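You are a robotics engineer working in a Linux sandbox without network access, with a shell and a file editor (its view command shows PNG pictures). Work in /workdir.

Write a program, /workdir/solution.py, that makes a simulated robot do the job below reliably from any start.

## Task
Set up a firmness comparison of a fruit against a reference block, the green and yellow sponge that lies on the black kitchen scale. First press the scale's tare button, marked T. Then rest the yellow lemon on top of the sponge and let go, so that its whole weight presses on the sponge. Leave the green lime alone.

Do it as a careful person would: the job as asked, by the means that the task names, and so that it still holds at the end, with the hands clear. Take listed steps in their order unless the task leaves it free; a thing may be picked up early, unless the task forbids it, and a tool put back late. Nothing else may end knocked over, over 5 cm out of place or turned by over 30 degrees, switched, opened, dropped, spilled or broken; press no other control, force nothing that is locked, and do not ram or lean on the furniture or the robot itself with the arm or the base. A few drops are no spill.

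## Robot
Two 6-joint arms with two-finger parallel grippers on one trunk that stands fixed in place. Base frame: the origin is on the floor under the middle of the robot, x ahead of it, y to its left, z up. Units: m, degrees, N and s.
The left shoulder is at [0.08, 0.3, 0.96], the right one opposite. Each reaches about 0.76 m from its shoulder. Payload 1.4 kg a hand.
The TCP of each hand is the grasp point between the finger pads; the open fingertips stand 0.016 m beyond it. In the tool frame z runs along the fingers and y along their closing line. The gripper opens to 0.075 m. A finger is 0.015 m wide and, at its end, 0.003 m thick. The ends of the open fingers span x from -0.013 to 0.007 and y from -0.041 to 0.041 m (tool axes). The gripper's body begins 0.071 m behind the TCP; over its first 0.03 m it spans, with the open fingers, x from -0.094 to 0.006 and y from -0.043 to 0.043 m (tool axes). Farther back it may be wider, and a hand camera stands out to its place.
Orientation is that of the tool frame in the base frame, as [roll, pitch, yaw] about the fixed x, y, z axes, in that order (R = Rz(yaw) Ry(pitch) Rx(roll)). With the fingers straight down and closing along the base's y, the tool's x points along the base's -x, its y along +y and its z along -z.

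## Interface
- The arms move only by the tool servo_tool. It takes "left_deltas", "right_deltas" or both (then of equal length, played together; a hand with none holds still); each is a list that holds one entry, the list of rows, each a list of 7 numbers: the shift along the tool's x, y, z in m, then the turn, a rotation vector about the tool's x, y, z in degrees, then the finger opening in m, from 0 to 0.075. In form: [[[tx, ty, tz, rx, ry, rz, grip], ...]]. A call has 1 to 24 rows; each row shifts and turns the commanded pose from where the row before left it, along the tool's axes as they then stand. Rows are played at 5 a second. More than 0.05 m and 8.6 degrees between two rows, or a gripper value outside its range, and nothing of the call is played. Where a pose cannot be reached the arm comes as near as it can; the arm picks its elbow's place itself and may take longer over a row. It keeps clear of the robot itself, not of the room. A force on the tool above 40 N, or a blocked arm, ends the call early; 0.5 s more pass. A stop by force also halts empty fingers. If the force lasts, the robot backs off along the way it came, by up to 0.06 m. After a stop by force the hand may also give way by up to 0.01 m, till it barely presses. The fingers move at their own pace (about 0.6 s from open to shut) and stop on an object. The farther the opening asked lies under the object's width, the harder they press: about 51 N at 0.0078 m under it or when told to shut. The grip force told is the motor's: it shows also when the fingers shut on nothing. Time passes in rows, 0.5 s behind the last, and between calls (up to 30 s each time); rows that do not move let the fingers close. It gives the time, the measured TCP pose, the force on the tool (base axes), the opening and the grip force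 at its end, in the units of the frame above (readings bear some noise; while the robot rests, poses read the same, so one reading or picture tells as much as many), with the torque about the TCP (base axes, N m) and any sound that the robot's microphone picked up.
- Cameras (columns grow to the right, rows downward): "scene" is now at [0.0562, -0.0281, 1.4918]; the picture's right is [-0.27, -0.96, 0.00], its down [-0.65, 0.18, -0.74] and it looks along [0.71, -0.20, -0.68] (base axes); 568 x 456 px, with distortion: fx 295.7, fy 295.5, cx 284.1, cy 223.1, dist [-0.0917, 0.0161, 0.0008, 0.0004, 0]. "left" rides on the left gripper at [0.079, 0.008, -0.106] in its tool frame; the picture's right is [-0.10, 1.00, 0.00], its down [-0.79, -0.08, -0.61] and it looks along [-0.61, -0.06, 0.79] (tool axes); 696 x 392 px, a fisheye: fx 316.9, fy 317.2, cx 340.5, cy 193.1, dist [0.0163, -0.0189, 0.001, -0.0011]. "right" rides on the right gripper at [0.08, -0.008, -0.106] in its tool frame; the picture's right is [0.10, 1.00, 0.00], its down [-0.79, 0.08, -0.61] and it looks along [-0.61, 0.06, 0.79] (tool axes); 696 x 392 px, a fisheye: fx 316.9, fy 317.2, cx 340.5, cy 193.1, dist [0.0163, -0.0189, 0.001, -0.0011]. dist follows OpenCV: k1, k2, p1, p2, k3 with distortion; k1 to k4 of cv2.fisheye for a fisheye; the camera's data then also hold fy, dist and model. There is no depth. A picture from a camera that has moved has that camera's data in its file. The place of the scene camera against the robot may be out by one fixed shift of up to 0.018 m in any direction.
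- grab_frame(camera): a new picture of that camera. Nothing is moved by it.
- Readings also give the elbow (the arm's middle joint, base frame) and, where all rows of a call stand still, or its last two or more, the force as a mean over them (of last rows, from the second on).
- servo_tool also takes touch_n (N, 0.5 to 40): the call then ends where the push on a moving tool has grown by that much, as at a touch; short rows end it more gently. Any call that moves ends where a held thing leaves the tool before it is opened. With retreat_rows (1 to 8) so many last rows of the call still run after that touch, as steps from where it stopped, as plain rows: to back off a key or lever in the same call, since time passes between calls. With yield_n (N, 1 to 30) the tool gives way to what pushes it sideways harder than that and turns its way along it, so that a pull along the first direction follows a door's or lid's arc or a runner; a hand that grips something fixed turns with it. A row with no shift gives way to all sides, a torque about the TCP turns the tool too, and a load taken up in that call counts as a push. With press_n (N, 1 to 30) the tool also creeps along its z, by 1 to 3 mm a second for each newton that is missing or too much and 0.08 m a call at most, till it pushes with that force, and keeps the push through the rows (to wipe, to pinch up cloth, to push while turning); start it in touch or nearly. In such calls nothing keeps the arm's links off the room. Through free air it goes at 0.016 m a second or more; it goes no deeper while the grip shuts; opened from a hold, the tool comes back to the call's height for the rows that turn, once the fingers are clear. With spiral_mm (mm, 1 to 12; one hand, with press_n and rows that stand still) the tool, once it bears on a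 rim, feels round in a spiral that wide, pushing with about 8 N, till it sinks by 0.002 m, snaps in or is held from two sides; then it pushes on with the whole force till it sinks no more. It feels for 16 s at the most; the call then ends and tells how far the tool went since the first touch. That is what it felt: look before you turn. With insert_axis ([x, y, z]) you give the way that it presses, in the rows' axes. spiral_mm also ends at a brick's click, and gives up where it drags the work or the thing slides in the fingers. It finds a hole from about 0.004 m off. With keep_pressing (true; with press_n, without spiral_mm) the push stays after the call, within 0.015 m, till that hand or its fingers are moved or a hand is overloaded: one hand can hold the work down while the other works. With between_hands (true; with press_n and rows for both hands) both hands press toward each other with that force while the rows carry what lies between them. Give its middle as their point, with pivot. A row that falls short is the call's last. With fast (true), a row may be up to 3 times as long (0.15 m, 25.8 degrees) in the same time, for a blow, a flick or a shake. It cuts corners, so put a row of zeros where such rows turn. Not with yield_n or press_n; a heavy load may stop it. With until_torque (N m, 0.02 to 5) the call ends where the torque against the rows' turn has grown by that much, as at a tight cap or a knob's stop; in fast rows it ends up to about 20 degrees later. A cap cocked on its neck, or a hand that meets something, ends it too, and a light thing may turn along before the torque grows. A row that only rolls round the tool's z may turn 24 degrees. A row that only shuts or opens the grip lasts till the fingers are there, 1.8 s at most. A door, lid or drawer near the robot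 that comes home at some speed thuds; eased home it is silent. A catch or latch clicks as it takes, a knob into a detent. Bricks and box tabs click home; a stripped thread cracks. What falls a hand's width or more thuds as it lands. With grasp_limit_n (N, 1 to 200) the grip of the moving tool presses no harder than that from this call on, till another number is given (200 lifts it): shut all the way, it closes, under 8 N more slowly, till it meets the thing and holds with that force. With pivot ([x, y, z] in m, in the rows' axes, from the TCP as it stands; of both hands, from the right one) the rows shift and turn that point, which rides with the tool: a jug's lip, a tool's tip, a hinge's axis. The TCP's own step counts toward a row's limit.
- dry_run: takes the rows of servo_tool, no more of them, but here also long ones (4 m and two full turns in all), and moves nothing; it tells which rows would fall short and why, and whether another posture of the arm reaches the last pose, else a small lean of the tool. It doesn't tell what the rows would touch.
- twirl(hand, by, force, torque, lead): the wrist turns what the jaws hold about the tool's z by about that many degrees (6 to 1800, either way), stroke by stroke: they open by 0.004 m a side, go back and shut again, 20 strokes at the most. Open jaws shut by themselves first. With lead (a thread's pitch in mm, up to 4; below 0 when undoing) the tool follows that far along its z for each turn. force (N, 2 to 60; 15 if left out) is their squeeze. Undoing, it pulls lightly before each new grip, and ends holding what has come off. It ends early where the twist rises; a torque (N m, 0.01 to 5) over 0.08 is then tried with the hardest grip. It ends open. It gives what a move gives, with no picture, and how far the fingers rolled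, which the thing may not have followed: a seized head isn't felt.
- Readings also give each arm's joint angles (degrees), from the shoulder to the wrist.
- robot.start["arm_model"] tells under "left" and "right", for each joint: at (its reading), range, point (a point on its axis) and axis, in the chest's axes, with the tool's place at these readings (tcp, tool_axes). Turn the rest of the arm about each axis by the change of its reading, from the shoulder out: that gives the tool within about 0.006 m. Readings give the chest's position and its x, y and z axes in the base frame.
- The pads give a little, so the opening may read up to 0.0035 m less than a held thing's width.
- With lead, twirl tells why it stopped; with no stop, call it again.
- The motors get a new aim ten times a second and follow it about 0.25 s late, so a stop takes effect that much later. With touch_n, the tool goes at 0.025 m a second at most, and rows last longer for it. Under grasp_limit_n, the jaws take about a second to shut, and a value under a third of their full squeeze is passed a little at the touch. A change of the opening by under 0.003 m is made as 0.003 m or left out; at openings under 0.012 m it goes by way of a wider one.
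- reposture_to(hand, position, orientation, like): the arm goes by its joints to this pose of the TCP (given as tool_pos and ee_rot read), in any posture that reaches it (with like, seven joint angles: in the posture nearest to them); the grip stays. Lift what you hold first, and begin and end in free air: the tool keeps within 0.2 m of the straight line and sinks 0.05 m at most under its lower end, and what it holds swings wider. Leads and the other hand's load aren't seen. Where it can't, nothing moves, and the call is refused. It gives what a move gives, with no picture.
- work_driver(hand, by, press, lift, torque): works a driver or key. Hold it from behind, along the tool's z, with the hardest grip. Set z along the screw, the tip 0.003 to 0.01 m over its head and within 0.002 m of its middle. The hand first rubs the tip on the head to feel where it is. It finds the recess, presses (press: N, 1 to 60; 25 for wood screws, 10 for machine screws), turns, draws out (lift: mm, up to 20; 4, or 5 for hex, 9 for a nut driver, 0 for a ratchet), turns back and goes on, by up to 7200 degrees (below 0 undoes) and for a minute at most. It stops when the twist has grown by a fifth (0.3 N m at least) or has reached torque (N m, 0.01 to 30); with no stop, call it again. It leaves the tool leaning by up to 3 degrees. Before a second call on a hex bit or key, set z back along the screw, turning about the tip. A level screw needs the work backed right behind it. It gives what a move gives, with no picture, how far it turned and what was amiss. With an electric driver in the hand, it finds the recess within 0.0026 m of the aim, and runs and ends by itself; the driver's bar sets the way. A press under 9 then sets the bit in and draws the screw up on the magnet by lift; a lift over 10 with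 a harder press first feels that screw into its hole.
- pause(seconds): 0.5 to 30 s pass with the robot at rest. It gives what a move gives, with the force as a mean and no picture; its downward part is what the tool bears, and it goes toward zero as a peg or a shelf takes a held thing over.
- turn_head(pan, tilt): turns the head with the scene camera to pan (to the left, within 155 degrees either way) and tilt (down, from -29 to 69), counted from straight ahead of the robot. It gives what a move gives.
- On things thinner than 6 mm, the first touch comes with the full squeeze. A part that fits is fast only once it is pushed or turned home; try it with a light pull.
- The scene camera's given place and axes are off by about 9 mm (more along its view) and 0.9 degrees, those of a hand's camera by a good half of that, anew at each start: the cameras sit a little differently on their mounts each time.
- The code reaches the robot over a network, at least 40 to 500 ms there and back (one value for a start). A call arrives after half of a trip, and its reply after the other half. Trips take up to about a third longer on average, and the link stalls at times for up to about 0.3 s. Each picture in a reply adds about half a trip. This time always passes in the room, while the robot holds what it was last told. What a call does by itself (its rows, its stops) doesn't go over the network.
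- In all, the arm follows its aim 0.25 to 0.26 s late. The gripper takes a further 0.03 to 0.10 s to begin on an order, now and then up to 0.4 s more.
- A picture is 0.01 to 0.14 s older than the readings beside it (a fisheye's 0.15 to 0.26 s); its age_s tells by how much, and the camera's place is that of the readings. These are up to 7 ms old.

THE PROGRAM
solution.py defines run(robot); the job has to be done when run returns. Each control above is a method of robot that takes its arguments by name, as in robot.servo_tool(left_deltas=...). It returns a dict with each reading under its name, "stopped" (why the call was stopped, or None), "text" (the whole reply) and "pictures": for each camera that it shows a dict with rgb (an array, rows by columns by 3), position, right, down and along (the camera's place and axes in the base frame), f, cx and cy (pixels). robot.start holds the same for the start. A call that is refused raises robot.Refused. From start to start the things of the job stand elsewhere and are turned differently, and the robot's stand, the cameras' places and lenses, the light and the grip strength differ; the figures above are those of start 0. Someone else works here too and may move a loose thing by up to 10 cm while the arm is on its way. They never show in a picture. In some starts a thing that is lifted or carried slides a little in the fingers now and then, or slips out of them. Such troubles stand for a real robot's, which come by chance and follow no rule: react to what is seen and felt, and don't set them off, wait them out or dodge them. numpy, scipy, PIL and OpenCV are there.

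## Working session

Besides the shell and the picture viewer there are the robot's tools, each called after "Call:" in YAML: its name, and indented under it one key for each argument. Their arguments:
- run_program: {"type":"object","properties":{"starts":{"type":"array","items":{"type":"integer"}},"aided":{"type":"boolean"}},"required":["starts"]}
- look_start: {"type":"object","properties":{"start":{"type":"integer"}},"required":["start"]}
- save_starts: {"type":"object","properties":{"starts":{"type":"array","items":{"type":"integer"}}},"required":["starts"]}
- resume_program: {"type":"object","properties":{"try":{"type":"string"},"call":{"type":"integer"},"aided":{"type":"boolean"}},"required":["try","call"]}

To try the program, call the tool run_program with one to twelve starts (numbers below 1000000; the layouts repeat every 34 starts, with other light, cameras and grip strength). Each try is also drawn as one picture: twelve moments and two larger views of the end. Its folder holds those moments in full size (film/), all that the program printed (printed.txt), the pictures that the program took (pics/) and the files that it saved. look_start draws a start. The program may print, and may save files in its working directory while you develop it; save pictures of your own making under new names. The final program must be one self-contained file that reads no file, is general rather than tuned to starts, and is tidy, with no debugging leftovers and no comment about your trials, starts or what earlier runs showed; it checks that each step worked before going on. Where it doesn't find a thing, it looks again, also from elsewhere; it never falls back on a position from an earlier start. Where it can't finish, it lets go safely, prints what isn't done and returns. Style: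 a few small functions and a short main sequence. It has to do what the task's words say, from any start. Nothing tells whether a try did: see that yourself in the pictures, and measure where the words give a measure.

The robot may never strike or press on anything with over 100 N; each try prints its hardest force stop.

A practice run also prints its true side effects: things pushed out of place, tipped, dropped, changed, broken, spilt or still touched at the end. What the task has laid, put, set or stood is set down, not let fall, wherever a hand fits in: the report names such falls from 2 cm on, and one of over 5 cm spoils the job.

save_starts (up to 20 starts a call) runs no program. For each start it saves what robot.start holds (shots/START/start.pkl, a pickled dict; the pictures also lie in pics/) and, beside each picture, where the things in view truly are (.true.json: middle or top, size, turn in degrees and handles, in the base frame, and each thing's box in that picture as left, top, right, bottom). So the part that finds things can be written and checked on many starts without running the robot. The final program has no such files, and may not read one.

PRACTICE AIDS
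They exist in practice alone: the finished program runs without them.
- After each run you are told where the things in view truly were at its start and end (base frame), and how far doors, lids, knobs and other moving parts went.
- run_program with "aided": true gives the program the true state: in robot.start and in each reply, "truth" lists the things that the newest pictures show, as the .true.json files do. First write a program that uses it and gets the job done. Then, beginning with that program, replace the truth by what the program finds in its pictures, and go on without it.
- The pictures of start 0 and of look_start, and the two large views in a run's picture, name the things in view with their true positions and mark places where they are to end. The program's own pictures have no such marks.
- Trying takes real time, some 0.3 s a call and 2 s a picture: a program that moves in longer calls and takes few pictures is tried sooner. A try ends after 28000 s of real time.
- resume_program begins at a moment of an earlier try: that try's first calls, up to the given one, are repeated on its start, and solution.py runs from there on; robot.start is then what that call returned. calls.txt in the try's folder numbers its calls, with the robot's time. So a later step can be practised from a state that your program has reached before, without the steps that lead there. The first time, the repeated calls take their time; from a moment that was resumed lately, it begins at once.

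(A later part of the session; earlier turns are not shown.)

View /workdir/dev/mid30.png

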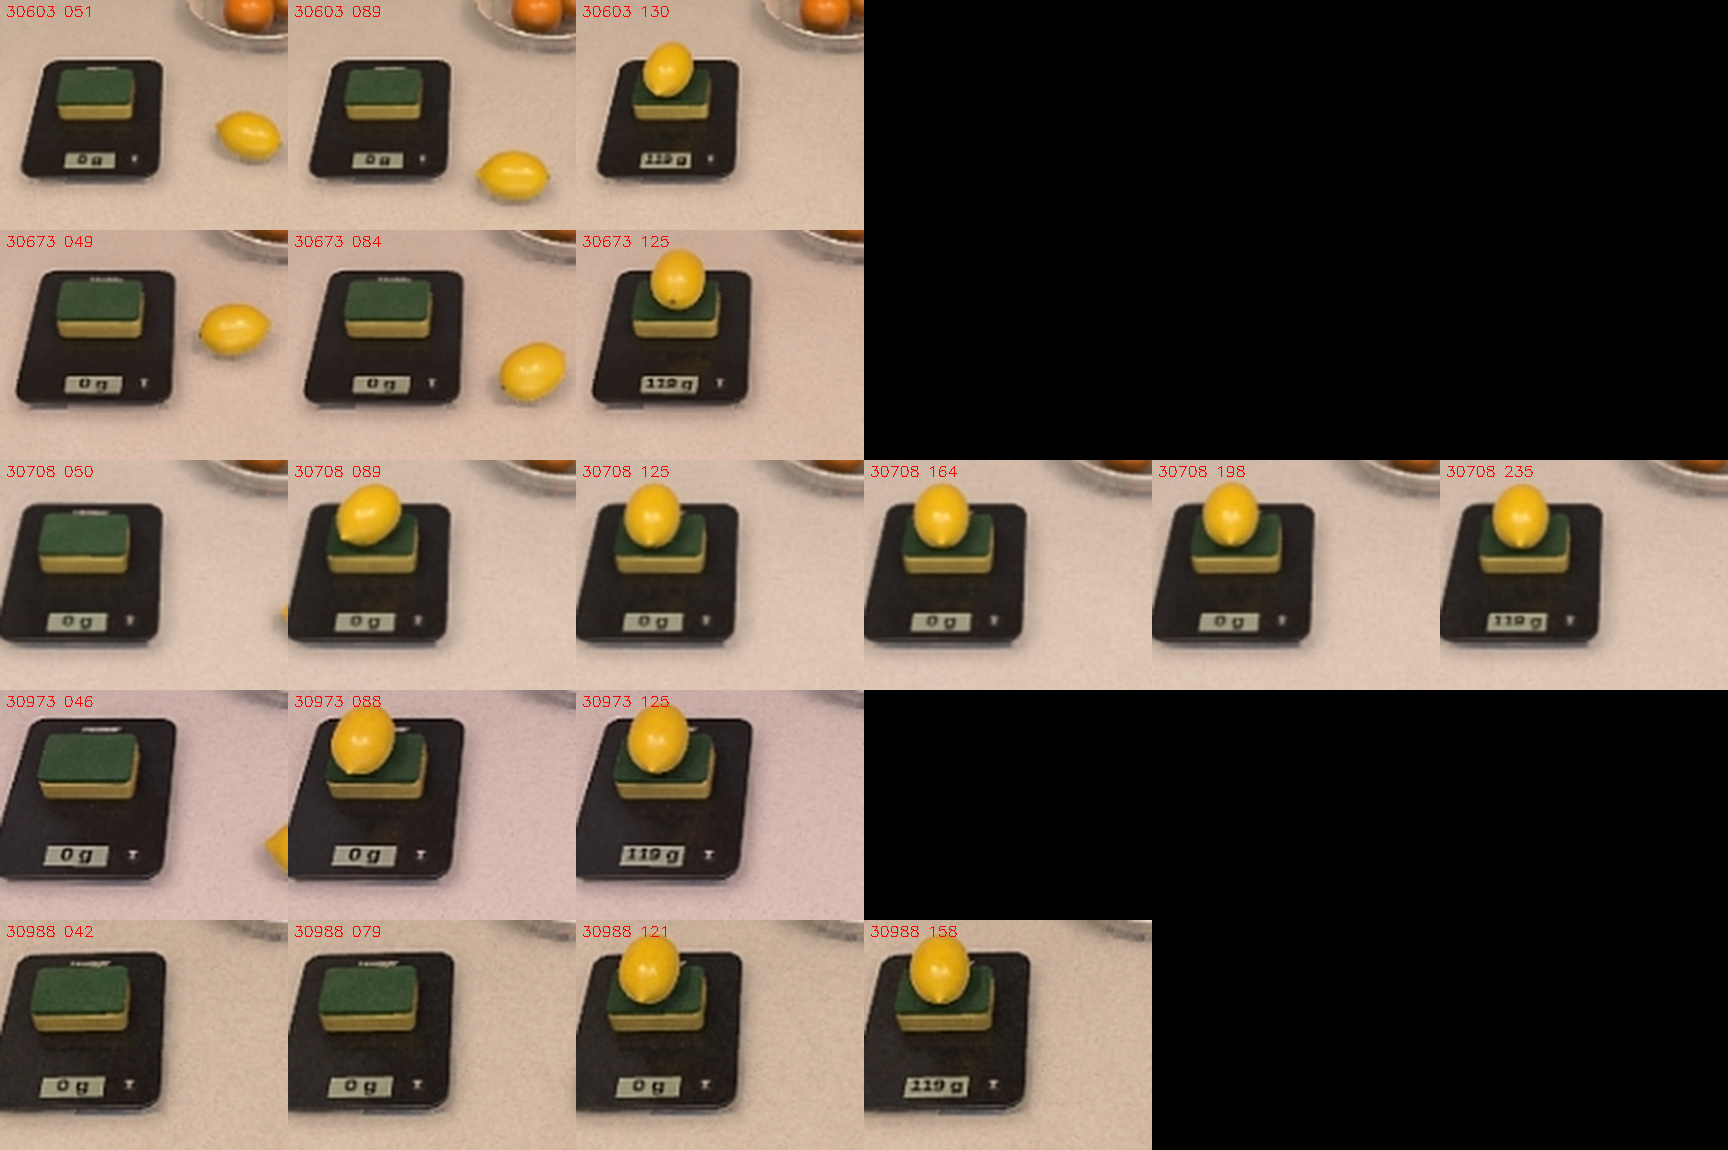

